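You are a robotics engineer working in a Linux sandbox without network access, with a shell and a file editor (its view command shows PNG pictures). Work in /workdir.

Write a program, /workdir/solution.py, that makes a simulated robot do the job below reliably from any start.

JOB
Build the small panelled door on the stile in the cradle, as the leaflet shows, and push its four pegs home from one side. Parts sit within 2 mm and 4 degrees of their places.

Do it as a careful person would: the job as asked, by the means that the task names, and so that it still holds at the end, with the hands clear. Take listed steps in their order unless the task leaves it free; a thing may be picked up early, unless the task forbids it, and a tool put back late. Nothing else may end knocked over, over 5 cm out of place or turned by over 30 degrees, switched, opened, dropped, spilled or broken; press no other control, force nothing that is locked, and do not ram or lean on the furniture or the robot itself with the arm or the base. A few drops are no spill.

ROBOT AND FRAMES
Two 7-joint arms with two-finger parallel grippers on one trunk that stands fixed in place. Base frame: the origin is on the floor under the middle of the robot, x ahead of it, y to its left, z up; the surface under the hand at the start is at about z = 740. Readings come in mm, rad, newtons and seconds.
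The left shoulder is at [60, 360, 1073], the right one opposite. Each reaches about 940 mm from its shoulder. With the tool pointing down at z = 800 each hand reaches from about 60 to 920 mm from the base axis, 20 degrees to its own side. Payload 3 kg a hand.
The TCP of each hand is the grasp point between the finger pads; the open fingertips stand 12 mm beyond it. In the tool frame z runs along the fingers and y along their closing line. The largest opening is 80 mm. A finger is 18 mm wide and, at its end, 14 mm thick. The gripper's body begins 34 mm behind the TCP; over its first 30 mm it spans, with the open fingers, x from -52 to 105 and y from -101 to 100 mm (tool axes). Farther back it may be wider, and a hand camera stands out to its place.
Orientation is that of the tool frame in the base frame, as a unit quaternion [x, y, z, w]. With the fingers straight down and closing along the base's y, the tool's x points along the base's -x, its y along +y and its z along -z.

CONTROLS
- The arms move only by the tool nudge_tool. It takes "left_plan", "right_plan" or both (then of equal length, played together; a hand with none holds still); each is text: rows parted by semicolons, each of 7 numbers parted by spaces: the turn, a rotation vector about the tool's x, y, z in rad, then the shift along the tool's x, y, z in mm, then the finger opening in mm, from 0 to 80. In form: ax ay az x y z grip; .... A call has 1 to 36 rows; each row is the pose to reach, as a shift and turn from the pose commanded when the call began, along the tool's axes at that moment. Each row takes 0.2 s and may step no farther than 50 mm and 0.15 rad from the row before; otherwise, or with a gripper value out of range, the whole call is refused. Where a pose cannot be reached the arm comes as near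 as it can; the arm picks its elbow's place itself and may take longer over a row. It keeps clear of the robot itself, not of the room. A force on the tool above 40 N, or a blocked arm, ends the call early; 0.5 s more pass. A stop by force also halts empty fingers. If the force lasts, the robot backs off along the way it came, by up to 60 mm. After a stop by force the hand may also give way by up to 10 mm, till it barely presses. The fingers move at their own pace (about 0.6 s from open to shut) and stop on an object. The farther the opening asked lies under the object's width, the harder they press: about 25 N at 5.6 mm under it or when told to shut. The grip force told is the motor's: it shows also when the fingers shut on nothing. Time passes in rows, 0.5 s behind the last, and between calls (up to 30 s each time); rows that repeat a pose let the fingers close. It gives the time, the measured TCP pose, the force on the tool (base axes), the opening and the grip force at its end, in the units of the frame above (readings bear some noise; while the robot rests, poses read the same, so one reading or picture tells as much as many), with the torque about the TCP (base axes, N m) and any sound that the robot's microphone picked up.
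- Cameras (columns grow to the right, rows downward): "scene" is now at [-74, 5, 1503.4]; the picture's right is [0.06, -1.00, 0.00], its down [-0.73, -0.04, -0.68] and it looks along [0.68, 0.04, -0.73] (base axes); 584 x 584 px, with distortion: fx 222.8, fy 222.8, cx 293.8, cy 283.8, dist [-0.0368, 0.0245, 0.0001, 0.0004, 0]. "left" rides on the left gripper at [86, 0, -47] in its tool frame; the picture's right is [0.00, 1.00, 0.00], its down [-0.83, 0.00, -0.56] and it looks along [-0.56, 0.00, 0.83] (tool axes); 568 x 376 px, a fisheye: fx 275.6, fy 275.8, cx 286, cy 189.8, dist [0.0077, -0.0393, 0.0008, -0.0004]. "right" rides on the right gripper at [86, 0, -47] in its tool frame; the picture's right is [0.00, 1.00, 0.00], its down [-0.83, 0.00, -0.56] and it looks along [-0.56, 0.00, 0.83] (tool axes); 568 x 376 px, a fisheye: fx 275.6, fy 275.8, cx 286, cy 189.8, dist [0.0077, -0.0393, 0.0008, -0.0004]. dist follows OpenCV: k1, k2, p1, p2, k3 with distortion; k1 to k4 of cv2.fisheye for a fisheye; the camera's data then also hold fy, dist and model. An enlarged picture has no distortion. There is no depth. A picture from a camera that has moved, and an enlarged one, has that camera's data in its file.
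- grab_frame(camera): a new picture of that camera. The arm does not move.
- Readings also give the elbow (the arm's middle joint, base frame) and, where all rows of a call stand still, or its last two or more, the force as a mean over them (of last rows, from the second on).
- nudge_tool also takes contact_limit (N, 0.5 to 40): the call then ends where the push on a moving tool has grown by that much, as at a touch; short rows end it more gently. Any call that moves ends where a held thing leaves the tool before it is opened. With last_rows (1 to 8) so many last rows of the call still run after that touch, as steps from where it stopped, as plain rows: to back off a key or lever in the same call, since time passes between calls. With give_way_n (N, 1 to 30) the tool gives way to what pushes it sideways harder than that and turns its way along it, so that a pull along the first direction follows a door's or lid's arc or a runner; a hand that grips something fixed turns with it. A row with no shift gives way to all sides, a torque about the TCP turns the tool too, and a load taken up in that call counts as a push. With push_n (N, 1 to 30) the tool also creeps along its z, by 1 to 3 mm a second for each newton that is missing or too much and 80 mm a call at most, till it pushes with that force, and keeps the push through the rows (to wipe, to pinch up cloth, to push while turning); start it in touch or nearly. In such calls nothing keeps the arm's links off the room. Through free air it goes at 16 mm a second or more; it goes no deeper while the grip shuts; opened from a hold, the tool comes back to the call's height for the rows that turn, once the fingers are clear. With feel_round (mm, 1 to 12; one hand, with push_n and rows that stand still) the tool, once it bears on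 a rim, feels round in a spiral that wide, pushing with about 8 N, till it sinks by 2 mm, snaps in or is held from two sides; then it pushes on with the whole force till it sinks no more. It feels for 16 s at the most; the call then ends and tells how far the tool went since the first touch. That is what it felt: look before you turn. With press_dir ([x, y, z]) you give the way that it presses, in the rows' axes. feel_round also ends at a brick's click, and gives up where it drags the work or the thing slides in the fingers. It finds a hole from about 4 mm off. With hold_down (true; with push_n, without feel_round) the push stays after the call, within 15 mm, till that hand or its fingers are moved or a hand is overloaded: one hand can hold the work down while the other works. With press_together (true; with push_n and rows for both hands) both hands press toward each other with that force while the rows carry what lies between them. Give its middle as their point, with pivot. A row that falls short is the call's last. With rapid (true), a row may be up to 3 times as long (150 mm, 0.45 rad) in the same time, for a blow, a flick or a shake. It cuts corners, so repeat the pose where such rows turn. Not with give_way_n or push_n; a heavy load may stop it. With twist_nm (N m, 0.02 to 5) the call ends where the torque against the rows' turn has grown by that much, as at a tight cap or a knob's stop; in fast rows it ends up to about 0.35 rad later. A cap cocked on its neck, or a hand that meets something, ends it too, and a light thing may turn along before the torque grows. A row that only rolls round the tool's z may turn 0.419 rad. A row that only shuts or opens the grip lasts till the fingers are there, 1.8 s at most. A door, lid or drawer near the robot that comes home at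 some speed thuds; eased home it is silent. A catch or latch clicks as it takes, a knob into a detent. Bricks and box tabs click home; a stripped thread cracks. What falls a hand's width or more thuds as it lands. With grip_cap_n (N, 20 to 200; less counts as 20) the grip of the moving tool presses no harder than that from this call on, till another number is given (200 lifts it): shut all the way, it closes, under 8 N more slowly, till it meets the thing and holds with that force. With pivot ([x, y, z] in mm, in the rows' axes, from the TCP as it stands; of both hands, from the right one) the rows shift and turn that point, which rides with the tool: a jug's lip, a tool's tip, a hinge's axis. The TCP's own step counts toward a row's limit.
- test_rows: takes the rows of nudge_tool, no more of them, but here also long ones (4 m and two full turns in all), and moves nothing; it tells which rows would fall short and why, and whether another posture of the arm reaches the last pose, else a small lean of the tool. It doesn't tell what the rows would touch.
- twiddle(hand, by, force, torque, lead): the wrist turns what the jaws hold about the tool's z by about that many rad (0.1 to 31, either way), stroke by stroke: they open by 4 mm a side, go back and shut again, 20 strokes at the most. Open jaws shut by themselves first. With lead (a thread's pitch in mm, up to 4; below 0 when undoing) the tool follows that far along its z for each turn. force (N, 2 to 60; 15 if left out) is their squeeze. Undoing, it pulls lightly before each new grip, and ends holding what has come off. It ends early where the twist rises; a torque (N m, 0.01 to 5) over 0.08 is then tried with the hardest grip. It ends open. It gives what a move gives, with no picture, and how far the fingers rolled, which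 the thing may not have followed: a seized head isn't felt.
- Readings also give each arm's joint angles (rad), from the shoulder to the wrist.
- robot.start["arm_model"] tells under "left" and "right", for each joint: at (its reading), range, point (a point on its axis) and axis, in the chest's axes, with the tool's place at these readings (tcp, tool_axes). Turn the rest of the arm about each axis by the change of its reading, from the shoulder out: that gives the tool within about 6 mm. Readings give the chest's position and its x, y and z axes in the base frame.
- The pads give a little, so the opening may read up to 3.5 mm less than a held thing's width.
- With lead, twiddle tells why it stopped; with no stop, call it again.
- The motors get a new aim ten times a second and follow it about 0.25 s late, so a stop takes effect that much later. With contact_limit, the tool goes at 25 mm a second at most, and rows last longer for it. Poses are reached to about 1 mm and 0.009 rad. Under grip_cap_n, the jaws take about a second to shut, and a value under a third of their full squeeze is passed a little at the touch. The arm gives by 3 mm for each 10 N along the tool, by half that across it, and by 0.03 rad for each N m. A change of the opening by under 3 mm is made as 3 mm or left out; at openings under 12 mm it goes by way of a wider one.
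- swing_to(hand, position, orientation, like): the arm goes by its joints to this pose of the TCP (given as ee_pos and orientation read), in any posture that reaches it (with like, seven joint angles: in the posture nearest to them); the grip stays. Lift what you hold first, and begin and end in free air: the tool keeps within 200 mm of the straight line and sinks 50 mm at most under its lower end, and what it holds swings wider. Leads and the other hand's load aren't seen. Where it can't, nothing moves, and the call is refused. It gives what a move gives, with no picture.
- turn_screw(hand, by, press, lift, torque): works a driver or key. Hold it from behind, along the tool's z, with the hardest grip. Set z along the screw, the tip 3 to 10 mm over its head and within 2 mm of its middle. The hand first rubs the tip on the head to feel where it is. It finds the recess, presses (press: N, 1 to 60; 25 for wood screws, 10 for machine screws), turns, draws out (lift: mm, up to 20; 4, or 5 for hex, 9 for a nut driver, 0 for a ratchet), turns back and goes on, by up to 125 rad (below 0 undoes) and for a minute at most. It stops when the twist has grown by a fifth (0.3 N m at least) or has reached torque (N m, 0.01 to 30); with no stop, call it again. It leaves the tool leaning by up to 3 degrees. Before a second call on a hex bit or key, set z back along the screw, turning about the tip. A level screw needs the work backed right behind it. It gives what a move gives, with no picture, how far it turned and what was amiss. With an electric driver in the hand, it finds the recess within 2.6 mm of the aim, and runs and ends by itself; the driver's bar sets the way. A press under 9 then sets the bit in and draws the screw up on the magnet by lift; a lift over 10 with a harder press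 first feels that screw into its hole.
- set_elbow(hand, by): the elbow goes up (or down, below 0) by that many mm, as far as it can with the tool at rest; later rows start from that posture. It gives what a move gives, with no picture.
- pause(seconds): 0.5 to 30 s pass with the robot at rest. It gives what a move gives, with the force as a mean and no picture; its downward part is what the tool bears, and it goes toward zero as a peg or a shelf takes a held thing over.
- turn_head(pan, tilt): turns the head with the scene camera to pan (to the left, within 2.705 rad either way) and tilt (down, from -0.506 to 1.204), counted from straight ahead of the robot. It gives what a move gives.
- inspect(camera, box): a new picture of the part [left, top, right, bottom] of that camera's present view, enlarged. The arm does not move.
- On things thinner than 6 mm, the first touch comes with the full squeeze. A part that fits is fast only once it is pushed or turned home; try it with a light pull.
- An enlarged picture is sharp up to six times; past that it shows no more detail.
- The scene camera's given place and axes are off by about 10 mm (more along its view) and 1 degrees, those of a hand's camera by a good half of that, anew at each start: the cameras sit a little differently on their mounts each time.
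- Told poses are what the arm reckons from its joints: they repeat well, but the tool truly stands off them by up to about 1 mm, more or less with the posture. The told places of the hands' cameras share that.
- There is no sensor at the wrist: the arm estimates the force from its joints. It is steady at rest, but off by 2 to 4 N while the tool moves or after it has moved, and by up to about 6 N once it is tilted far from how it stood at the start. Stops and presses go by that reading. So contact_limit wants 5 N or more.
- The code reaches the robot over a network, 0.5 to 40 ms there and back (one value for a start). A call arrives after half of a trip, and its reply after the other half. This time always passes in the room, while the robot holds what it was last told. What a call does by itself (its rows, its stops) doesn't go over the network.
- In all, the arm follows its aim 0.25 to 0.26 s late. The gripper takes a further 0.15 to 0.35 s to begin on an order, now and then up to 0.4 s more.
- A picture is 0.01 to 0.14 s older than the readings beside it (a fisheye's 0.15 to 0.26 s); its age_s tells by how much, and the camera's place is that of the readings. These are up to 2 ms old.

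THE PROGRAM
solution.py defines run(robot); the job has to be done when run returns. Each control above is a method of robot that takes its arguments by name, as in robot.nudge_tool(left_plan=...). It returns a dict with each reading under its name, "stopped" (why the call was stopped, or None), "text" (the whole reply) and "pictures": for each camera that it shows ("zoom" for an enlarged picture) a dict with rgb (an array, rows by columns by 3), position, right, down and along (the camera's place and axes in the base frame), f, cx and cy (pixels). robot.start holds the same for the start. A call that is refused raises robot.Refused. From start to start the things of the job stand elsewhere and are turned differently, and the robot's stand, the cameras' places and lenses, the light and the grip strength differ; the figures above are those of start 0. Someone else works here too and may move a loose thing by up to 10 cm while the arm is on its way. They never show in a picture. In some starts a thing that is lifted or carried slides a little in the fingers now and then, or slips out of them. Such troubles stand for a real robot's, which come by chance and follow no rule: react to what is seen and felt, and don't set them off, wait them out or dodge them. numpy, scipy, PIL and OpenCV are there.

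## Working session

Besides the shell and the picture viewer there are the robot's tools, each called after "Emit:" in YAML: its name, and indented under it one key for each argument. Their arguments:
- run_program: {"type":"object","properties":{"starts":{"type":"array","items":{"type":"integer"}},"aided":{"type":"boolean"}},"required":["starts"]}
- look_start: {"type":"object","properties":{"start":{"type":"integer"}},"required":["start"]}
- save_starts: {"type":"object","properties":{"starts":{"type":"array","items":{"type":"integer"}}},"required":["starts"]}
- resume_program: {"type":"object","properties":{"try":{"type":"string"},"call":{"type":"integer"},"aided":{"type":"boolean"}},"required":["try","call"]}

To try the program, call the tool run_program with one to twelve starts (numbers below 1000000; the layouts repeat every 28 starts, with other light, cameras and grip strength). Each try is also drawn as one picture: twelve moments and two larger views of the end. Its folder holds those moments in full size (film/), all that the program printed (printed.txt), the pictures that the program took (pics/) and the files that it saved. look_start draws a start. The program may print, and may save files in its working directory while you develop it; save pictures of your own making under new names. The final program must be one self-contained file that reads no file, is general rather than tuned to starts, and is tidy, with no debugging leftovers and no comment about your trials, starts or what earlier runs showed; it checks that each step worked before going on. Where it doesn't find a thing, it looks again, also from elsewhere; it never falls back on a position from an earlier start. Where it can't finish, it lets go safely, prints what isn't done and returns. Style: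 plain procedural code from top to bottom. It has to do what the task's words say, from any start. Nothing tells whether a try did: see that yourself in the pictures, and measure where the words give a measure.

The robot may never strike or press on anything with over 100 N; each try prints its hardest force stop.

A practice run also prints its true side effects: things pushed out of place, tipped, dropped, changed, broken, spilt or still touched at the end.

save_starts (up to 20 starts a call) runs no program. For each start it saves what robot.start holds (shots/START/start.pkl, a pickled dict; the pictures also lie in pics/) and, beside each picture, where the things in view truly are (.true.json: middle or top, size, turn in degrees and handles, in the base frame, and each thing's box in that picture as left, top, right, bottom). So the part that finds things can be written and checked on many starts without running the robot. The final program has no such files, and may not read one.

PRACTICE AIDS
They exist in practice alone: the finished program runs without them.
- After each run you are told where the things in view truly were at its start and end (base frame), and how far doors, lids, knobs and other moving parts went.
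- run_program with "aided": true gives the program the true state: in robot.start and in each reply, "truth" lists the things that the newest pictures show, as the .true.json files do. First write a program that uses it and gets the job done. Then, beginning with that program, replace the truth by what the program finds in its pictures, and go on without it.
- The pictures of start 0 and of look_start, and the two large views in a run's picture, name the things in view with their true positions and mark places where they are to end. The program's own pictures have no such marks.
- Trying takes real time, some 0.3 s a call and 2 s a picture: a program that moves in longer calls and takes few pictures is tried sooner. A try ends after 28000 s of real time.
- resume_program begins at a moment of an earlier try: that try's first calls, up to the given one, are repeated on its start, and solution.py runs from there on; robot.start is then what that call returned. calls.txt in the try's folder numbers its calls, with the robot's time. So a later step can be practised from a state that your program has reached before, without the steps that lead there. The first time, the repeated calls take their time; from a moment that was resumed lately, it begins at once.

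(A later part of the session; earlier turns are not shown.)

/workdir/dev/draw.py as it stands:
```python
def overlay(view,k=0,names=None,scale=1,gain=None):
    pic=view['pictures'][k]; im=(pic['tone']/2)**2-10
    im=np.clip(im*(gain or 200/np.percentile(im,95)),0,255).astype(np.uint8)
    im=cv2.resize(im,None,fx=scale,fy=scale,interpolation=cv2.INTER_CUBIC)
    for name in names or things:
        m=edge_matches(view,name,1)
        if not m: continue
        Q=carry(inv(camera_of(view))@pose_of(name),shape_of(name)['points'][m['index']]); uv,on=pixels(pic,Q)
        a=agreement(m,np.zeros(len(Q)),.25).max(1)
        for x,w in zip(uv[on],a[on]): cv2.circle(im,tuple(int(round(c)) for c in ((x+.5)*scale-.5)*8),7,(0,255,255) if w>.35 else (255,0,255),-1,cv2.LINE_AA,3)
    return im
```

Emit:
resume_program:
  try: "038_start25"
  call: 194

```text
start 25: the program ran to its end; ended at 254 s after 16 calls; force stops 0; side effects: none; picture: runs/040_start25/film.png
truly, at the start (base frame, mm): end rail middle [769.0, 203.0, 763.0], turned -179.0 degrees; end rail middle [847.0, 218.0, 763.0], turned -1.0 degrees; middle rail middle [773.0, 305.0, 783.0], turned 89.0 degrees; raised panel middle [820.0, -360.0, 812.0], turned -90.0 degrees; raised panel middle [895.0, -360.0, 812.0], turned -90.0 degrees; grooved stile middle [672.0, -60.0, 772.0], turned -90.0 degrees; door peg middle [723.0, -305.0, 792.0], turned -90.0 degrees; door peg middle [723.0, -345.0, 792.0], turned -90.0 degrees; door peg middle [723.0, -385.0, 792.0], turned -90.0 degrees; door peg middle [723.0, -425.0, 792.0], turned -90.0 degrees; grooved stile middle [790.0, -70.0, 796.0], turned -90.0 degrees; plywood panel middle [530.0, -950.0, 812.0], turned -88.0 degrees
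truly, at the end (base frame, mm): end rail middle [770.0, 294.0, 763.0], turned -179.0 degrees; end rail middle [790.0, -196.0, 868.0], turned 90.0 degrees; middle rail middle [790.0, -70.0, 868.0], turned 91.0 degrees; raised panel middle [820.0, -360.0, 812.0], turned -90.0 degrees; raised panel middle [895.0, -360.0, 812.0], turned -90.0 degrees; grooved stile middle [672.0, -60.0, 772.0], turned -90.0 degrees; door peg middle [723.0, -305.0, 792.0], turned -90.0 degrees; door peg middle [723.0, -345.0, 792.0], turned -90.0 degrees; door peg middle [723.0, -385.0, 792.0], turned -90.0 degrees; door peg middle [723.0, -425.0, 792.0], turned -90.0 degrees; grooved stile middle [790.0, -70.0, 796.0], turned -90.0 degrees; door leaflet middle [1078.0, 160.0, 873.0], turned -90.0 degrees; door jig board middle [790.0, -70.0, 772.0], turned -90.0 degrees
fitted 2 proud [0.1, 0.1] [")\n                  ^^^^^^^^^^^^^^^^^^^^^^\nKeyError: 'stop'\n"] 1
```

```bash
cd /workdir && ls && wc -l src/*.py && cat build.sh && ./build.sh && wc -l solution.py
```

```text
build.sh
data
dev
pics
runs
shots
solution.py
src
start0
   86 src/10_geometry.py
  178 src/20_shapes.py
   43 src/25_door.py
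  174 src/30_arm.py
  129 src/40_motion.py
  205 src/50_seeing.py
  218 src/55_finding.py
  261 src/60_planning.py
  170 src/65_looking.py
  236 src/70_handling.py
  128 src/75_joining.py
  122 src/80_job.py
 1950 total
#!/bin/bash
cd /workdir
if [ "$1" = final ]; then cat src/*.py > solution.py; else cat src/*.py dev/draw.py dev/debug.py $@ > solution.py; fi
python3 -c "import ast;ast.parse(open('solution.py').read())"
2036 solution.py
```

```bash
cd /workdir && cat src/10_geometry.py src/20_shapes.py src/25_door.py src/30_arm.py
```

```text
"""Builds the panelled door: middle rail, end rails, panels, top stile, pegs.

Every part is found by fitting its edges to pictures from the hand cameras. It is picked up,
passed from hand to hand where reach or grip demand it, lined up over its joint by sight, pushed
home and measured again. Lengths are in mm; poses are 4 x 4 matrices in the base frame.
"""
import itertools

import cv2
import numpy as np
from scipy.spatial.transform import Rotation

HANDS = ('left', 'right')
OTHER = {'left': 'right', 'right': 'left'}
SIDE = {'left': 1, 'right': -1}
X, Y, Z = np.eye(3)
inv = np.linalg.inv
norm = np.linalg.norm
dice = np.random.default_rng(0)

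things = {}     # name -> kind, pose, and while it is carried the hand and the pose in that hand
arms = {}       # hand -> kinematics, last readings, commanded pose and opening, camera correction


class Setback(Exception):
    """A step did not work; the caller looks again and tries anew."""


# ---------------------------------------------------------------- poses

def frame(R=np.eye(3), p=(0, 0, 0)):
    T = np.zeros(np.broadcast_shapes(np.shape(R)[:-2], np.shape(p)[:-1]) + (4, 4))
    T[..., :3, :3], T[..., :3, 3], T[..., 3, 3] = R, p, 1
    return T


def turn(axis, angle):
    K = np.cross(np.eye(3), axis)
    a = np.asarray(angle)[..., None, None]
    return np.eye(3) + np.sin(a) * K + (1 - np.cos(a)) * (K @ K)


def shift(x=0, y=0, z=0):
    return frame(p=(x, y, z))


def spin(axis, degrees):
    return frame(turn(axis, np.radians(degrees)))


def twist(v):
    """The pose of a shift v[:3] and a rotation vector v[3:]."""
    v = np.asarray(v, float)
    return frame(Rotation.from_rotvec(v[..., 3:]).as_matrix(), v[..., :3])


def untwist(T):
    return np.r_[T[:3, 3], Rotation.from_matrix(T[:3, :3]).as_rotvec()]


def apart(A, B):
    """Distance and angle in degrees between two poses."""
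    d = untwist(inv(A) @ B)
    return norm(d[:3]), np.degrees(norm(d[3:]))


def flip(R):
    return np.swapaxes(R, -1, -2)


def rotate(R, v):
    return (R @ np.asarray(v)[..., None])[..., 0]


def carry(T, points):
    return np.asarray(points, float) @ flip(T[..., :3, :3]) + (T[..., None, :3, 3] if T.ndim > 2 else T[:3, 3])


def unit(v):
    return v / (norm(v, axis=-1, keepdims=True) + 1e-12)


def grid(*axes):
    return np.array(list(itertools.product(*axes)), float)


# ---------------------------------------------------------------- shapes of the parts and the jig

def block(x, y, z, narrow=None):
    """Corners of a block; narrow = (axis, insets) draws in its second face along that axis."""
    corners = grid(x, y, z).reshape(2, 2, 2, 3)
    if narrow:
        face = np.moveaxis(corners, narrow[0], 0)[1]
        face -= np.sign(face - face.mean((0, 1))) * narrow[1]
    return corners


def ring(centre, radius, count=12):
    """A circle round the x axis, as segments."""
    a = np.arange(count + 1) * 2 * np.pi / count
    p = np.array(centre) + radius / np.cos(np.pi / count) * np.c_[0 * a, np.cos(a), np.sin(a)]
    return list(zip(p, p[1:]))


def sample_lines(lines, step):
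    points, ways = [np.zeros((0, 3))], [np.zeros((0, 3))]
    for a, b in np.array(lines, float):
        n = max(1, int(norm(b - a) / step))
        points.append(a + (b - a) * (np.arange(n)[:, None] + .5) / n)
        ways.append(np.tile(unit(b - a), (n, 1)))
    return np.concatenate(points), np.concatenate(ways)


def block_edges(blocks):
    return [e for c in blocks for axis in range(3) for e in np.moveaxis(c, axis, 2).reshape(4, 2, 3)]


def as_boxes(blocks):
    """Middles and half sizes."""
    return np.array([[c.mean((0, 1, 2)), np.ptp(c.reshape(8, 3), axis=0) / 2] for c in blocks])


def make_shape(blocks, bulk, step, lines=(), own_edges=True):
    """blocks hide what is behind them and give the edges to look for; bulk is what can collide."""
    planes = []
    for c in blocks:
        for face in itertools.chain(*(np.moveaxis(c, axis, 0) for axis in range(3))):
            n = unit(np.cross(face[1, 1] - face[0, 0], face[1, 0] - face[0, 1]))
            n *= np.sign(n @ (face.mean((0, 1)) - c.mean((0, 1, 2))))
            planes.append(np.r_[n, n @ face[0, 0]])
    planes = np.array(planes)
    points, ways = sample_lines(block_edges(blocks) if own_edges else [], step)
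    u = unit(np.cross(ways, [.31, .53, .79]))
    filled = np.zeros(len(points))
    for a in np.arange(72) * np.pi / 36:
        near = points + .1 * (u * np.cos(a) + np.cross(ways, u) * np.sin(a))
        outside = (near @ planes[:, :3].T - planes[:, 3]).reshape(len(near), len(blocks), 6).max(2)
        filled += (outside.min(1) < 1e-6) / 72
    crease = (abs(filled - .5) > .025) & (filled < .97)
    more_points, more_ways = sample_lines(lines, step)
    points = np.r_[points[crease], more_points]
    return dict(planes=planes.astype(np.float32), points=points, ways=np.r_[ways[crease], more_ways],
                normals=np.zeros_like(points), boxes=as_boxes(bulk), skin=sample_lines(block_edges(bulk), 6)[0],
                corners=np.reshape(bulk, (-1, 3)), radius=norm(blocks, axis=-1).max())


def rail_shape(core, drilled=False):
    """x through the faces, z along the rail. core is the span of y that the grooves leave."""
    blocks = [block((-3.5, 3.5), core, (-52, 52))]
    holes = []
    for k in (-1, 1):
        blocks += [block((3.5 * k, 11 * k), (-20, 20), (-52, 52)), block((-3.9, 3.9), (-13, 13), (52 * k, 77.8 * k)),
                   block((-3.9, 3.9), (-13, 13), (77.8 * k, 81 * k), (2, (2.1, 2.1, 0)))]
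        if drilled:
            holes += ring((-3.9, 0, 67 * k), 4.35) + ring((3.9, 0, 67 * k), 4.35)
    bulk = [block((-11, 11), (-20, 20), (-52, 52)), block((-4, 4), (-13, 13), (-81, 81))]
    return make_shape(blocks, bulk, 2.2, holes)


def stile_shape():
    """x through the faces, y along the stile, groove and mortises towards +z."""
    cuts = (-150, -139.4, -112.8, -13.3, 13.3, 112.8, 139.4, 150)
    blocks = [block((-11, 11), y, (-20, 20)) for y in (cuts[:2], cuts[-2:])]
    for i in range(1, 6):
        half, floor = (4.25, -10) if i % 2 else (3.45, 13)
        blocks += [block(x, cuts[i:i + 2], (-20, 20)) for x in ((-11, -half), (half, 11))]
        blocks.append(block((-half, half), cuts[i:i + 2], (-20, floor)))
    holes = [line for centre in grid((-11, 11), (-126.1, 126.1), [5.1]) for line in ring(centre, 4.35)]
    return make_shape(blocks, [block((-11, 11), (-150, 150), (-20, 20))], 3, holes)


def panel_shape():
    blocks = [block((-3, 3), (-48.9, 48.9), (-55.4, 55.4))]
    for k in (-1, 1):
        blocks += [block((3 * k, 7 * k), (-39.7, 39.7), (-49.2, 49.2), (0, (0, 11.2, 11.2))),
                   block((-3, 3), (-48.9, 48.9), (55.4 * k, 58.5 * k), (2, (1.8, 1.8, 0)))]
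    bulk = [block((-3, 3), (-49, 49), (-58, 58)), block((-7, 7), (-30, 30), (-40, 40))]
    return make_shape(blocks, bulk, 3)


def peg_shape():
    """x towards the tip, from the shoulder under the head. Its sides show as outlines only."""
    blocks = [carry(spin(X, a), block(x, (-.9 * r, .9 * r), (-.37 * r, .37 * r)))
              for x, r in (((-13.4, 0), 6.5), ((0, 19.5), 3.9)) for a in (0, 45, 90, 135)]
    rims = ring((-14, 0, 0), 5.6, 20) + ring((0, 0, 0), 6.5, 20) + ring((21, 0, 0), 2.6, 12)
    bulk = [block((-14, 0), (-5.5, 5.5), (-5.5, 5.5)), block((0, 21), (-3.5, 3.5), (-3.5, 3.5))]
    shape = make_shape(blocks, bulk, 3, rims, own_edges=False)
    side, ways = sample_lines([((-13, 6.5, 0), (0, 6.5, 0)), ((0, 3.9, 0), (18, 3.9, 0))], 1)
    for T in spin(X, np.arange(0, 360, 12)):
        for key, rows in (('points', carry(T, side)), ('ways', ways), ('normals', np.tile(T[:3, 1], (len(side), 1)))):
            shape[key] = np.r_[shape[key], rows]
    return shape


def jig_shape():
    """The board with cradle, socket block, peg block and panel racks; z = 0 on the bench."""
    bulk = [block((-170, 170), (-430, 430), (0, 12)), block((-69.8, -44), (-375, -215), (12, 64))]
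    for k in (-1, 1):
        bulk += [block((11.4 * k, 27 * k), (-95, 95), (12, 63)), block((-14, 14), (150.6 * k, 164 * k), (12, 52))]
        bulk += [block((x - 14, x + 14), (41 * k - 290, 58 * k - 290), (12, 52)) for x in (30, 105)]
    sockets = [block(x, (200, 400), (12, 44)) for x in ((-78, -64.5), (-55.5, -42))]
    sockets += [block((-64.5, -55.5), y, (12, 44)) for y in ((200, 216.3), (243.7, 286.3), (313.7, 356.3), (383.7, 400))]
    room = [block((-78, -42), (200, 400), (12, 44)), block((-12, 12), (-150, 150), (12, 36)),
            block((-600, 500), (-900, 900), (-80, 0)), block((-200, 400), (-1200, -640), (0, 330)),
            block((-150, 400), (620, 1000), (0, 130))]
    room += [block((195 + .6 * z, 500), (0, 460), (z, z + 45)) for z in range(0, 270, 45)]
    return make_shape(bulk + sockets, bulk + room, 5)


SHAPES = {'rail': rail_shape((-20, 20)), 'middle rail': rail_shape((-13, 13)), 'end rail': rail_shape((-20, 13), True),
          'stile': stile_shape(), 'panel': panel_shape(), 'peg': peg_shape(), 'jig': jig_shape()}
HALF_TURNS = [np.eye(4), spin(Y, 180), spin(Z, 180), spin(X, 180)]
SYMMETRIES = {'middle rail': HALF_TURNS, 'end rail': HALF_TURNS[:2], 'stile': HALF_TURNS[::2],
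              'panel': HALF_TURNS, 'peg': list(spin(X, np.arange(0, 360, 15)))}


def tool_of(hand):
    """Where the tool truly stands: the pose told, put right by what its camera last saw."""
    return arms[hand]['pose'] @ arms[hand]['error']


def pose_of(name):
    thing = things[name]
    return tool_of(thing['hand']) @ thing['grip'] if thing.get('hand') else thing['pose']


def set_pose(name, T):
    thing = things[name]
    thing.update(dict(grip=inv(tool_of(thing['hand'])) @ T) if thing.get('hand') else dict(pose=T))


def shape_of(name):
    return SHAPES[things[name]['kind']]


def held_by(hand):
    return [name for name, thing in things.items() if thing.get('hand') == hand]


def carried():
    """The part that is between the jaws of a hand, if there is one."""
    return next((name for name, thing in things.items() if thing.get('hand') and not thing.get('rides')), None)


def let_go(name, lost=False):
    things[name].update(pose=pose_of(name), hand=None, rides=False, lost=lost)


def standing():
    """The things that are in no hand, and whose place is known."""
    return [name for name, thing in things.items() if not thing.get('hand') and not thing.get('lost')]


def loose(kind=None):
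    """The parts that are still to be fitted."""
    return [name for name, thing in things.items()
            if name not in ('jig', 'stile') and not thing.get('joint') and kind in (None, thing['kind'])]


def fitted():
    """The name of the part in each joint that is filled."""
    return {thing['joint']: name for name, thing in things.items() if thing.get('joint')}


# ---------------------------------------------------------------- the door

UPSIDE_DOWN = spin(Y, 180)
# joint -> kind of part, the stile it is measured from, its seat there, the way in and how deep it goes
JOINTS = {'middle rail': ('middle rail', 'stile', shift(z=72), -Z, 29),
          'left end rail': ('end rail', 'stile', shift(0, 126.1, 72) @ spin(Z, 180), -Z, 29),
          'right end rail': ('end rail', 'stile', shift(0, -126.1, 72), -Z, 29),
          'left panel': ('panel', 'stile', shift(0, 63, 71.5), -Z, 140),
          'right panel': ('panel', 'stile', shift(0, -63, 71.5), -Z, 140),
          'top stile': ('stile', 'stile', shift(z=144) @ UPSIDE_DOWN, -Z, 29),
          'lower left peg': ('peg', 'stile', shift(-11, 126.1, 5.1), X, 21),
          'lower right peg': ('peg', 'stile', shift(-11, -126.1, 5.1), X, 21),
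          'upper left peg': ('peg', 'top stile', UPSIDE_DOWN @ shift(-11, 126.1, -5.1), X, 21),
          'upper right peg': ('peg', 'top stile', UPSIDE_DOWN @ shift(-11, -126.1, -5.1), X, 21)}


def seat_of(joint):
    return pose_of(JOINTS[joint][1]) @ JOINTS[joint][2]


def way_into(joint):
    return pose_of('stile')[:3, :3] @ JOINTS[joint][3]


def goal_for(joint, short=0):
    """Where a part has to go, or a little short of it. Panels and the top stile follow the lean of the rails."""
    kind, depth, way, T = JOINTS[joint][0], JOINTS[joint][4], way_into(joint), seat_of(joint)
    if kind in ('panel', 'stile'):
        leans = [carry(pose_of(name), 75 * Z) - carry(seat_of(rail), 75 * Z) for rail, name in fitted().items()
                 if 'rail' in rail and (kind == 'stile' or apart(seat_of(rail), T)[0] < 100)]
        T = frame(p=np.mean(leans, 0) * [1, 1, 0]) @ T
    return dict(joint=joint, pose=frame(p=-way * short) @ T, way=way, depth=depth - short, short=short, cost=short / 12 + .5 * (short > 0))


def misfit(name, joint):
    """How far a part still has to go into its joint, how far it is off sideways, and by how many degrees."""
    T, seat, way = pose_of(name), seat_of(joint), way_into(joint)
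    offset = seat[:3, 3] - T[:3, 3]
    if things[name]['kind'] == 'peg':
        return offset @ way, norm(np.cross(offset, way)), np.degrees(np.arccos(min(1, T[:3, 0] @ way)))
    return offset @ way, norm(np.cross(offset, way)), apart(T, seat)[1]


# ---------------------------------------------------------------- the arms: kinematics and clearance

def balls(radius, *axes):
    centres = grid(*axes)
    return np.c_[centres, np.full(len(centres), radius)]


PALM = np.r_[balls(19, [0], np.linspace(-84, 84, 9), (-54, -75, -96)), balls(7, (-7, 7), np.linspace(-90, 90, 15), [-41]),
             balls(28, [0], (-40, 0, 40), [-82]), balls(7, (-46, -36), (-10, 0, 10), (-52, -62, -72, -81)),
             balls(22, [90], [0], [-66]), balls(11, [42], [0], [-89]), balls(11, [62], [0], [-80]),
             balls(26, [0], (-70, 70), [-135]), balls(49, [0], [0], (-145, -195, -245))]
FINGER = np.r_[balls(3.5, (-5.5, 0, 5.5), (3.5, 11), (-3, 3, 8.5)), balls(6, (-4.5, 4.5), [14], [-11]),
               balls(6, (-4.5, 4.5), [18.5], (-19, -28))]
CAMERA = frame(np.array([[0, -.828, -.5607], [1, 0, 0], [0, -.5607, .828]]), (86, 0, -47))
DOWN = spin(Y, 180)


def hand_balls(opening):
    finger = FINGER + [0, opening / 2, 0, 0]
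    return np.r_[PALM, finger, finger * [1, -1, 1, 1]]


def put_balls(T, spheres):
    centres = carry(T, spheres[:, :3])
    return np.concatenate([centres, np.broadcast_to(spheres[:, 3:], centres.shape[:-1] + (1,))], -1)


def set_up_arms(start):
    chest = frame(np.array(start['chest axes']).T, start['chest position'])
    for hand in HANDS:
        model = start['arm_model'][hand]
        tool = frame(Rotation.from_matrix(np.array(model['tool_axes']).T).as_matrix(), model['tcp'])
        arms[hand] = dict(at=np.array(model['at']), range=np.array(model['range']), tool=chest @ tool,
                          points=carry(chest, model['point']), axes=unit(rotate(chest[:3, :3], model['axis'])),
                          opening=80, lens=np.eye(4), error=np.eye(4))
    note(start)
    for arm in arms.values():
        arm['aim'] = arm['pose']


def note(reply):
    for hand, arm in arms.items():
        arm['pose'] = frame(Rotation.from_quat(reply[hand + '_orientation']).as_matrix(), reply[hand + '_ee_pos'])
        arm['joints'] = np.array(reply[hand + '_joint angles'])
        arm['gap'] = reply[hand + '_finger_gap']
        arm['force'] = np.array(reply[hand + '_contact_force'])
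    return reply


def forward(hand, joints):
    """Tool poses for rows of joint angles, and balls that cover the links."""
    arm = arms[hand]
    T, points, axes = np.eye(4), [], []
    for i, (point, axis) in enumerate(zip(arm['points'], arm['axes'])):
        R = turn(axis, joints[..., i] - arm['at'][i])
        T = T @ frame(R, point - R @ point)
        points.append(T[..., :3, :3] @ point + T[..., :3, 3])
        axes.append(T[..., :3, :3] @ axis)
    shoulder, elbow, wrist, plate = points[0], points[3], points[4], -SIDE[hand] * axes[5]
    root = elbow + (wrist - elbow) * .3
    root = wrist + axes[4] * ((root - wrist) * axes[4]).sum(-1, keepdims=True)
    links = [((shoulder + points[2]) / 2, 75), (elbow, 85), (root, 65), ((root + wrist) / 2, 55), (wrist, 66),
             (wrist + 75 * plate, 52), ((root + wrist) / 2 + 60 * plate, 48)]
    return T @ arm['tool'], np.stack([np.concatenate([c, 0 * c[..., :1] + r], -1) for c, r in links], -2)


def angle_about(axis, a, b):
    return np.arctan2(np.cross(a, b) @ axis, (a * b).sum(-1) - (a @ axis) * (b @ axis))


def meet(axis_a, a, axis_b, b, branch):
    """The turns about two square axes that bring the vectors a and b together."""
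    u, v = a @ axis_a, b @ axis_b
    w = branch * np.sqrt((b * b).sum(-1) - u * u - v * v)
    c = u[:, None] * axis_a + v[:, None] * axis_b + w[:, None] * np.cross(axis_a, axis_b)
    return angle_about(axis_a, a, c), angle_about(axis_b, b, c)


@np.errstate(invalid='ignore')
def postures(hand, T):
    """The joint angles that reach T, solved in closed form for each setting of the last joint."""
    arm = arms[hand]
    axes, points, limits = arm['axes'], arm['points'], arm['range']
    t7 = np.linspace(*limits[6], 140) - arm['at'][6]
    G, R7 = T @ inv(arm['tool']), turn(axes[6], -t7)
    reach = points[0] - carry(G, R7 @ (points[4] - points[6]) + points[6])
    u, v = points[4] - points[3], points[0] - points[3]
    bend = angle_about(axes[3], u, v)
    t4 = bend - np.sign(bend) * np.arccos((u @ u + v @ v - (reach ** 2).sum(1)) / (2 * norm(u) * norm(v)))
    near = np.isfinite(t4)
    t7, t4, reach, R6 = t7[near], t4[near], reach[near], G[:3, :3] @ R7[near]
    R4, found = turn(axes[3], t4), []
    for branch in (-1, 1) if near.any() else ():
        t5, t6 = meet(axes[4], flip(R4) @ v - u, axes[5], rotate(flip(R6), reach), branch)
        R3 = R6 @ flip(R4 @ turn(axes[4], -t5) @ turn(axes[5], t6))
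        for over in (-1, 1):
            t1, t2 = meet(axes[0], R3 @ axes[2], axes[1], axes[2] + 0 * reach, over)
            t3 = angle_about(axes[2], axes[1], flip(turn(axes[0], -t1) @ turn(axes[1], t2)) @ R3 @ axes[1])
            found.append(np.c_[-t1, t2, t3, t4, -t5, t6, t7] + arm['at'])
    middle = limits.mean(1)
    q = (np.concatenate(found + [np.zeros((0, 7))]) - middle + np.pi) % (2 * np.pi) - np.pi + middle
    return q[((q > limits[:, 0] + .12) & (q < limits[:, 1] - .12)).all(1) & (q[:, 3] > .66) & (abs(q[:, 0]) < 1.9)]


def nearest_posture(hand, T, like=None):
    """The joint angles for T that are most like the given or the present ones, in a list that is empty out of reach."""
    options = postures(hand, T)
    return list(options[np.argsort(norm(options - (arms[hand]['joints'] if like is None else like), axis=1))[:1]])


def strain(hand, q):
    """Grows near the joints' limits, with a stretched arm and with the elbow swung aside."""
    limits = arms[hand]['range']
    tight = np.maximum(0, .45 - np.minimum(q - limits[:, 0], limits[:, 1] - q))
    return 12 * (tight ** 2).sum(-1) + 8 * np.maximum(0, 1 - q[..., 3]) ** 2 + .12 * (q[..., 0] ** 2 + q[..., 2] ** 2)


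def obstacles(skip=()):
    """The boxes of everything but the named things: inverse poses and half sizes."""
    names = [name for name in things if name not in skip]
    if not names:
        return shift(z=-660)[None], np.array([[2000, 2000, 100.]])
    return (np.concatenate([inv(pose_of(name) @ frame(p=shape_of(name)['boxes'][:, 0])) for name in names]),
            np.concatenate([shape_of(name)['boxes'][:, 1] for name in names]))


def box_gap(spheres, boxes):
    """The least gap between each set of balls and the boxes; below 0 they overlap."""
    to_box, half = (np.float32(a) for a in boxes)
    sets = np.float32(spheres).reshape((-1,) + spheres.shape[-2:])
    gaps = []
    for s in np.array_split(sets, 1 + sets.size * len(half) // 400000):
        out = [abs(s[..., :3] @ to_box[:, k, :3].T + to_box[:, k, 3]) - half[:, k] for k in range(3)]
        gap = np.sqrt(sum(np.maximum(d, 0) ** 2 for d in out)) + np.minimum(np.maximum(np.maximum(*out[:2]), out[2]), 0)
        gaps.append((gap.min(2) - s[..., 3]).min(1))
    return np.concatenate(gaps).reshape(spheres.shape[:-2])


def ball_gap(a, b):
    square = (a[..., :3] ** 2).sum(-1)[..., None] + (b[:, :3] ** 2).sum(1) - 2 * a[..., :3] @ b[:, :3].T
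    return (np.sqrt(np.maximum(square, 0)) - a[..., 3:] - b[:, 3]).min((-1, -2))


def arm_balls(hand, q=None, load=False):
    """Balls that cover an arm and its hand, and with load also what it carries."""
    arm = arms[hand]
    T, links = forward(hand, arm['joints'] if q is None else q)
    spheres = hand_balls(arm['gap'])
    for name in held_by(hand) if load else ():
        skin = carry(things[name]['grip'], shape_of(name)['skin'][::2])
        spheres = np.r_[spheres, np.c_[skin, np.zeros(len(skin))]]
    return np.concatenate([links, put_balls(arm['pose'] if q is None else T, spheres)], -2)


def best_posture(hand, poses, boxes, clear_of=None):
    """The easiest posture at the first pose from which the arm can follow the others: cost and angles."""
    first = postures(hand, poses[0])
    cost, last = strain(hand, first), first
    for T in poses[1:]:
        options = postures(hand, T) if len(first) else []
        if not len(options):
            return np.inf, None
        step = abs(last[:, None] - options).max(2)
        last = options[step.argmin(1)]
        cost = np.maximum(cost, strain(hand, last)) + np.where(step.min(1) > .55, np.inf, 0)
    if not len(first):
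        return np.inf, None
    links = np.concatenate([forward(hand, first)[1], forward(hand, last)[1]], 1)
    cost = cost + np.where(box_gap(links, boxes) < 10, np.inf, 0)
    if clear_of is not None:
        cost = cost + np.where(ball_gap(links, clear_of) < 25, np.inf, 0)
    return cost.min(), first[cost.argmin()]
```

```bash
cd /workdir && cat src/40_motion.py src/50_seeing.py
```

```text
# ---------------------------------------------------------------- moving

def glide(robot, hand, target, step=30, **limits):
    """Moves the tool in a straight line; tells whether it went all the way."""
    arm = arms[hand]
    way = untwist(inv(arm['aim']) @ target)
    count = int(min(36, max(1, np.ceil(norm(way[:3]) / step), np.ceil(norm(way[3:]) / .1))))
    rows = ';'.join(' '.join('%.5f' % v for v in (*way[3:] * k, *way[:3] * k, arm['opening']))
                    for k in np.arange(1, count + 1) / count)
    reply = note(robot.nudge_tool(**{hand + '_plan': rows}, **limits))
    stopped, arm['hindered'] = reply['stopped'], 'meet the other arm' in reply['text']
    if stopped and "row's line" in stopped:
        gone = (inv(arm['aim']) @ arm['pose'])[:3, 3] @ unit(way[:3]) / max(norm(way[:3]), .1)
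        arm['aim'] = arm['aim'] @ twist(way * gone)
    elif stopped or apart(arm['pose'], target)[0] > 4 + norm(arm['force']):
        arm['aim'] = arm['pose']
    else:
        arm['aim'] = target
    return arm['aim'] is target


def push(robot, hand, way, distance, force):
    """Moves slowly along the way until the force is met; tells whether it went the whole distance."""
    legs = int(np.ceil(distance / 50))
    return all(glide(robot, hand, frame(p=way * distance / legs) @ arms[hand]['aim'], 1.5, contact_limit=force)
               for _ in range(legs))


def set_jaws(robot, hand, opening):
    """Opens or shuts the jaws and waits till they stand still."""
    arm = arms[hand]
    arm['opening'] = min(opening, 80)
    for _ in range(4):
        before = arm['gap']
        note(robot.nudge_tool(**{hand + '_plan': ';'.join(['0 0 0 0 0 0 %.1f' % arm['opening']] * 3)}))
        if min(abs(arm['gap'] - before), abs(arm['gap'] - arm['opening'])) < 1:
            break


def route(hand, goal):
    """Postures through which the joints can go straight to the goal without touching anything."""
    start, limits = arms[hand]['joints'], arms[hand]['range']
    boxes = obstacles(held_by(hand) + held_by(OTHER[hand]))
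    other = arm_balls(OTHER[hand], load=True)

    def room(q):
        spheres = arm_balls(hand, q, load=True)
        return np.minimum(box_gap(spheres, boxes), ball_gap(spheres[:, ::2], other[::2]) - 10)

    ends = np.array([start, goal])
    at_ends = room(ends)

    def free(a, b):
        q = np.linspace(a, b, int(abs(b - a).max() / .05) + 3)
        needed = np.minimum(30, at_ends - 2 + 60 * abs(q[:, None] - ends).max(2)).min(1)
        return all((room(q[k::4]) > needed[k::4]).all() for k in (2, 0, 1, 3) if len(q) > k)

    if free(start, goal):
        return [goal]
    vias = []
    for q in (start, goal):
        for back, up in ((60, 0), (0, 60), (0, 140), (120, 60), (180, 150)):
            vias += nearest_posture(hand, shift(-back / 2, 0, up) @ forward(hand, q)[0] @ shift(z=-back / 2), q)
    mixed = start + (goal - start) * dice.uniform(0, 1, (240, 1)) + dice.normal(0, 1, (240, 7)) * dice.uniform(.1, .6, (240, 1))
    mixed = np.clip(mixed, limits[:, 0] + .25, limits[:, 1] - .25)
    mixed = mixed[(mixed[:, 3] > .9) & (mixed[:, 3] < 2.6) & (forward(hand, mixed)[0][:, 0, 3] > 330)]
    nodes = np.array([start, goal] + vias + list(mixed[room(mixed) > 40][:60]))
    length = norm(nodes[:, None] - nodes, axis=2) + .3
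    length[0, 1], tested = np.inf, set()
    for _ in range(150):
        cost, before = length[0].copy(), np.zeros(len(nodes), int)
        for _ in range(4):
            through = cost[:, None] + length
            before = np.where(through.min(0) < cost, through.argmin(0), before)
            cost = np.minimum(cost, through.min(0))
        if not np.isfinite(cost[1]):
            break
        path = [1]
        while path[0]:
            path.insert(0, before[path[0]])
        legs = [leg for leg in zip(path, path[1:]) if leg not in tested]
        for i, j in legs:
            if not free(nodes[i], nodes[j]):
                length[i, j] = length[j, i] = np.inf
                break
            tested.add((i, j))
        else:
            return list(nodes[path[1:]])
    raise Setback('no free way for the %s arm' % hand)


def swing(robot, hand, q, halvings=2):
    """One swing to the given joint angles; where that is refused, two of half the length."""
    arm, T = arms[hand], forward(hand, q)[0]
    try:
        reply = note(robot.swing_to(hand=hand, position=T[:3, 3].tolist(), like=q.tolist(),
                                    orientation=Rotation.from_matrix(T[:3, :3]).as_quat().tolist()))
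    except robot.Refused as refusal:
        if not halvings:
            raise Setback('the %s arm would not swing: %s' % (hand, refusal))
        swing(robot, hand, (arm['joints'] + q) / 2, halvings - 1)
        return swing(robot, hand, q, halvings - 1)
    if reply['stopped'] or apart(arm['pose'], T)[0] > 5:
        arm['aim'] = arm['pose']
        raise Setback('the %s arm stopped on its way: %s' % (hand, reply['stopped']))
    arm['aim'] = T


def travel(robot, hand, goal):
    """Takes the arm through free air to the given joint angles, in short swings."""
    arm, stride = arms[hand], .55 if held_by(hand) else .8
    arm['error'] = np.eye(4)
    for via in route(hand, goal):
        count = int(np.ceil(max(abs((via - arm['joints']) * [1, 1, 1, 1, 1, 1, .4]).max() / stride, .01)))
        for q in np.linspace(arm['joints'], via, count + 1)[1:]:
            swing(robot, hand, q)


def resting_posture(hand):
    """The arm on its own side, above and before the jig."""
    if 'rest' not in arms[hand]:
        options = postures(hand, shift(470, 380 * SIDE[hand], 1090) @ DOWN)
        arms[hand]['rest'] = options[strain(hand, options).argmin()]
    return arms[hand]['rest']


def rest(robot, hand):
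    if abs(arms[hand]['joints'] - resting_posture(hand)).max() > .15:
        travel(robot, hand, resting_posture(hand))
# ---------------------------------------------------------------- fitting the shapes to pictures

def make_view(hand, shots):
    """What a hand camera saw from one place. slack takes up the error of the told pose."""
    axes = Rotation.from_matrix(np.array([shots[0][key] for key in ('right', 'down', 'along')]).T).as_matrix()
    pictures = [dict(tone=2 * np.sqrt(cv2.GaussianBlur(np.float32(shot['rgb']), (0, 0), .8) + 10), f=shot['f'],
                     centre=np.array([shot['cx'], shot['cy']])) for shot in shots]
    for picture in pictures:
        picture['grain'] = max(.4, 2.5 * np.median(norm(picture['tone'][::4, 2::4] - picture['tone'][::4, :-2:4], axis=2)))
    return dict(hand=hand, pictures=pictures, told=frame(axes, shots[0]['position']), slack=np.zeros(6),
                robot=np.concatenate([arm_balls(h) for h in HANDS]))


def camera_of(view):
    return view['told'] @ arms[view['hand']]['lens'] @ twist(view['slack'])


def pixels(picture, Q):
    """Where points in the camera's frame fall in a picture, and whether they are on it."""
    uv = Q[..., :2] / np.maximum(Q[..., 2:], 1) * picture['f'] + picture['centre']
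    return uv, (Q[..., 2] > 20) & (uv.min(-1) > 3) & (uv.max(-1) < len(picture['tone']) - 4)


def covered(shape, points, eye):
    """Which points the shape hides from the eye; all in the shape's frame."""
    planes = shape['planes']
    a = np.float32(points) @ planes[:, :3].T - planes[:, 3] + .08
    b = np.float32(eye) @ planes[:, :3].T - planes[:, 3] + .08
    t = a / (a - b + 1e-9)
    enter = np.where(a > 0, np.where(b > 0, 2, t), 0).reshape(len(a), len(b) // 6, 6).max(2)
    leave = np.where((a <= 0) & (b > 0), t, 1).reshape(len(a), len(b) // 6, 6).min(2)
    return (enter < leave).any(1)


def facing(shape, eye):
    """The shape's edge points that show from the eye, if nothing else is in the way."""
    outline = abs((unit(shape['points'] - eye) * shape['normals']).sum(1)) < .105
    return outline & ~covered(shape, shape['points'], eye)


def in_sight(points, eye, spheres, poses):
    """Which points neither the balls nor the things at these poses hide from the eye."""
    rays, centres = unit(points - eye), spheres[:, :3] - eye
    along = rays @ centres.T
    behind = ((centres ** 2).sum(1) - along ** 2 < (spheres[:, 3] + .7) ** 2) & (along > spheres[:, 3] + 5)
    clear = ~(behind & (along < norm(points - eye, axis=1)[:, None] + 3)).any(1)
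    for name, T in poses.items():
        way = T[:3, 3] - eye
        near = clear & (way @ way - (rays @ way) ** 2 < shape_of(name)['radius'] ** 2)
        clear[near] = ~covered(shape_of(name), carry(inv(T), points[near]), carry(inv(T), eye))
    return clear


def edges_across(picture, uv, normals, reach):
    """The four best edges within reach pixels of each point: their offsets and strengths from 0 to 1."""
    steps, along = np.arange(-reach - 2, reach + 3), normals[:, ::-1] * [-1, 1]
    lines = uv[:, None] + normals[:, None] * steps[:, None]
    strip = sum(cv2.remap(picture['tone'], np.float32(lines + k * along[:, None]), None, cv2.INTER_LINEAR,
                          borderMode=cv2.BORDER_REPLICATE) for k in (-3, -1, 1, 3)) / 4
    slope = norm(strip[:, 2:] - strip[:, :-2], axis=2)
    a, b, c = slope[:, :-2], slope[:, 1:-1], slope[:, 2:]
    offsets = steps[2:-2] + .5 * (a - c) / np.minimum(a - 2 * b + c, -1e-6)
    strength = ((b >= a) & (b > c)) * b ** 2 / (b ** 2 + picture['grain'] ** 2)
    best = np.argsort(-strength * (1 - .3 * abs(steps[2:-2]) / reach), axis=1)[:, :4]
    return np.take_along_axis(offsets, best, 1), np.take_along_axis(strength, best, 1)


def edge_matches(view, name, reach):
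    """For the visible edge points of a thing: the edges found near them, in mm, and how they would move."""
    C, T, shape = camera_of(view), pose_of(name), shape_of(name)
    M = inv(C) @ T
    Q = carry(M, shape['points'])
    shown = np.any([pixels(picture, Q)[1] for picture in view['pictures']], 0)
    if shown.any():
        shown &= facing(shape, inv(M)[:3, 3])
        others = {other: pose_of(other) for other in things if other != name}
        shown[shown] = in_sight(carry(T, shape['points'][shown]), C[:3, 3], view['robot'], others)
    ways = shape['ways'] @ M[:3, :3].T
    across = np.cross(Q, ways)
    shown &= norm(across, axis=1) > .25 * norm(Q, axis=1)
    across /= norm(across[:, :2], axis=1, keepdims=True) + 1e-9
    matches = []
    for picture in sorted(view['pictures'], key=lambda p: -p['f']):
        uv, on = pixels(picture, Q)
        index = np.flatnonzero(shown & on)
        shown &= ~on
        if len(index):
            pixel = Q[index, 2] / picture['f']
            offsets, strength = edges_across(picture, uv[index], across[index, :2], int(np.clip(reach / np.median(pixel), 4, 60)))
            matches.append(dict(index=index, pixel=pixel, offsets=offsets * pixel[:, None], strength=strength,
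                                motion=np.c_[across[index], np.cross(Q[index], across[index])]))
    return {key: np.concatenate([m[key] for m in matches]) for key in matches[0]} if matches else None


def adjoint(T):
    R = T[:3, :3]
    return np.block([[R, np.cross(np.eye(3), T[:3, 3]) @ R], [np.zeros((3, 3)), R]])


def agreement(match, moved, width):
    """How well each edge found suits its point once that has moved so far."""
    width = np.hypot(width, .7 * match['pixel'])[:, None]
    return match['strength'] * np.exp(-.5 * ((match['offsets'] - moved[..., None]) / width) ** 2)


def climb(score, spread, rounds=9, count=240):
    """Random search that narrows in on the best scores."""
    rng = np.random.default_rng(0)
    middle, scatter = np.zeros(len(spread)), np.diag(np.square(spread))
    for k in range(rounds):
        tries = np.r_[[middle], rng.multivariate_normal(middle, scatter, count)]
        best = tries[np.argsort(-score(tries, .8 ** k))[:count // 12]]
        middle, scatter = best.mean(0), .35 * scatter + .65 * np.cov(best.T)
    return middle


def gather(views, names, reach, frames):
    """All matches of the named things as one table; motion is told for twists of frames[view]."""
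    table = []
    for view, F in zip(views, frames):
        for name in names:
            match = edge_matches(view, name, reach)
            if match:
                table.append(dict(match, motion=match['motion'] @ adjoint(inv(camera_of(view)) @ F)))
    return {key: np.concatenate([m[key] for m in table]) for key in table[0]} if table else None


def best_twist(table, spread):
    """The twist, of about the given spread, that lays most points on edges."""
    if not table:
        return np.zeros(6)
    table = {key: np.float32(rows[::1 + len(rows) // 500]) for key, rows in table.items()}
    width = np.median(norm(table['motion'] * spread, axis=1)) / 3

    def score(tries, narrowing):
        fit = agreement(table, np.float32(tries) @ table['motion'].T, np.float32(width * narrowing))
        return fit.max(2).mean(1) - .002 * ((tries / spread) ** 2).sum(1)
    return climb(score, spread)


def move(names, step):
    """Moves the things together by a twist in the frame of the first."""
    lead = pose_of(names[0])
    for name in names:
        set_pose(name, lead @ twist(step) @ inv(lead) @ pose_of(name))


def spread_of(mm, degrees):
    return np.r_[np.broadcast_to(mm, 3), np.broadcast_to(np.radians(degrees), 3)]


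def search(views, names, mm, degrees):
    """Moves the things together to where they suit the pictures best, from up to a few times mm away."""
    table = gather(views, names, 2.5 * np.max(mm) + np.max(degrees), [pose_of(names[0])] * len(views))
    move(names, best_twist(table, spread_of(mm, degrees)))


def adjust(views, groups=(), fixed=None, width=1., spread=(3, 3), slack=(1.2, .22), lenses=None):
    """Least squares on the edges for each group of things and, unless left out, each view's slack and the cameras' mounts."""
    fixed = [name for name in standing() if name not in sum(groups, [])] if fixed is None else fixed
    first_view, first_lens = len(groups), len(groups) + len(views)
    spreads = [spread] * len(groups) + [slack or (1e-3, 1e-4)] * len(views) + [lenses or (1e-3, 1e-4)] * 2
    stiffness = np.concatenate([spread_of(*s) for s in spreads]) ** -2.
    table = []
    for v, view in enumerate(views):
        for g, names in list(enumerate(groups)) + [(None, fixed)]:
            match = gather([view], names, 3 * width, [camera_of(view)])
            if match:
                motion = np.zeros((len(match['pixel']), len(spreads), 6))
                motion[:, first_view + v] = motion[:, first_lens + HANDS.index(view['hand'])] = -match['motion']
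                if g is not None:
                    motion[:, g] = match['motion'] @ adjoint(inv(camera_of(view)) @ pose_of(names[0]))
                table.append(dict(match, motion=motion.reshape(len(motion), -1)))
    if not table:
        return
    table = {key: np.concatenate([m[key] for m in table]) for key in table[0]}
    drawn, step = np.zeros((len(spreads), 6)), np.zeros(len(stiffness))
    drawn[first_view:first_lens] = [view['slack'] * bool(slack) for view in views]
    drawn[first_lens:] = [untwist(arms[hand]['lens']) * bool(lenses) for hand in HANDS]
    for narrowing in (1, 1, .7, .5, .35, .25, .25):
        fit = agreement(table, table['motion'] @ step, width * narrowing)
        offsets = np.take_along_axis(table['offsets'], fit.argmax(1)[:, None], 1)[:, 0]
        weighted = table['motion'].T * (.15 * fit.max(1) / ((width * narrowing) ** 2 + (.7 * table['pixel']) ** 2))
        step = np.linalg.solve(weighted @ table['motion'] + np.diag(stiffness), weighted @ offsets - stiffness * drawn.ravel())
    steps = step.reshape(-1, 6)
    for names, step in zip(groups, steps):
        move(names, step)
    for view, step in zip(views, steps[first_view:]):
        view['slack'] = view['slack'] + step
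    for hand, step in zip(HANDS, steps[first_lens:]):
        arms[hand]['lens'] = arms[hand]['lens'] @ twist(step)


def support(views, name):
    """For each visible edge point of a thing, from 0 to 1: whether the pictures have an edge there."""
    table = gather(views, [name], 1, [np.eye(4)] * len(views))
    return agreement(table, np.zeros(len(table['pixel'])), .25).max(1) if table else np.zeros(0)


def suits(views, name):
    """From 0 to 1, how well the pictures bear out the pose of a thing."""
    votes = support(views, name)
    return votes.sum() / (len(votes) + 10)
```

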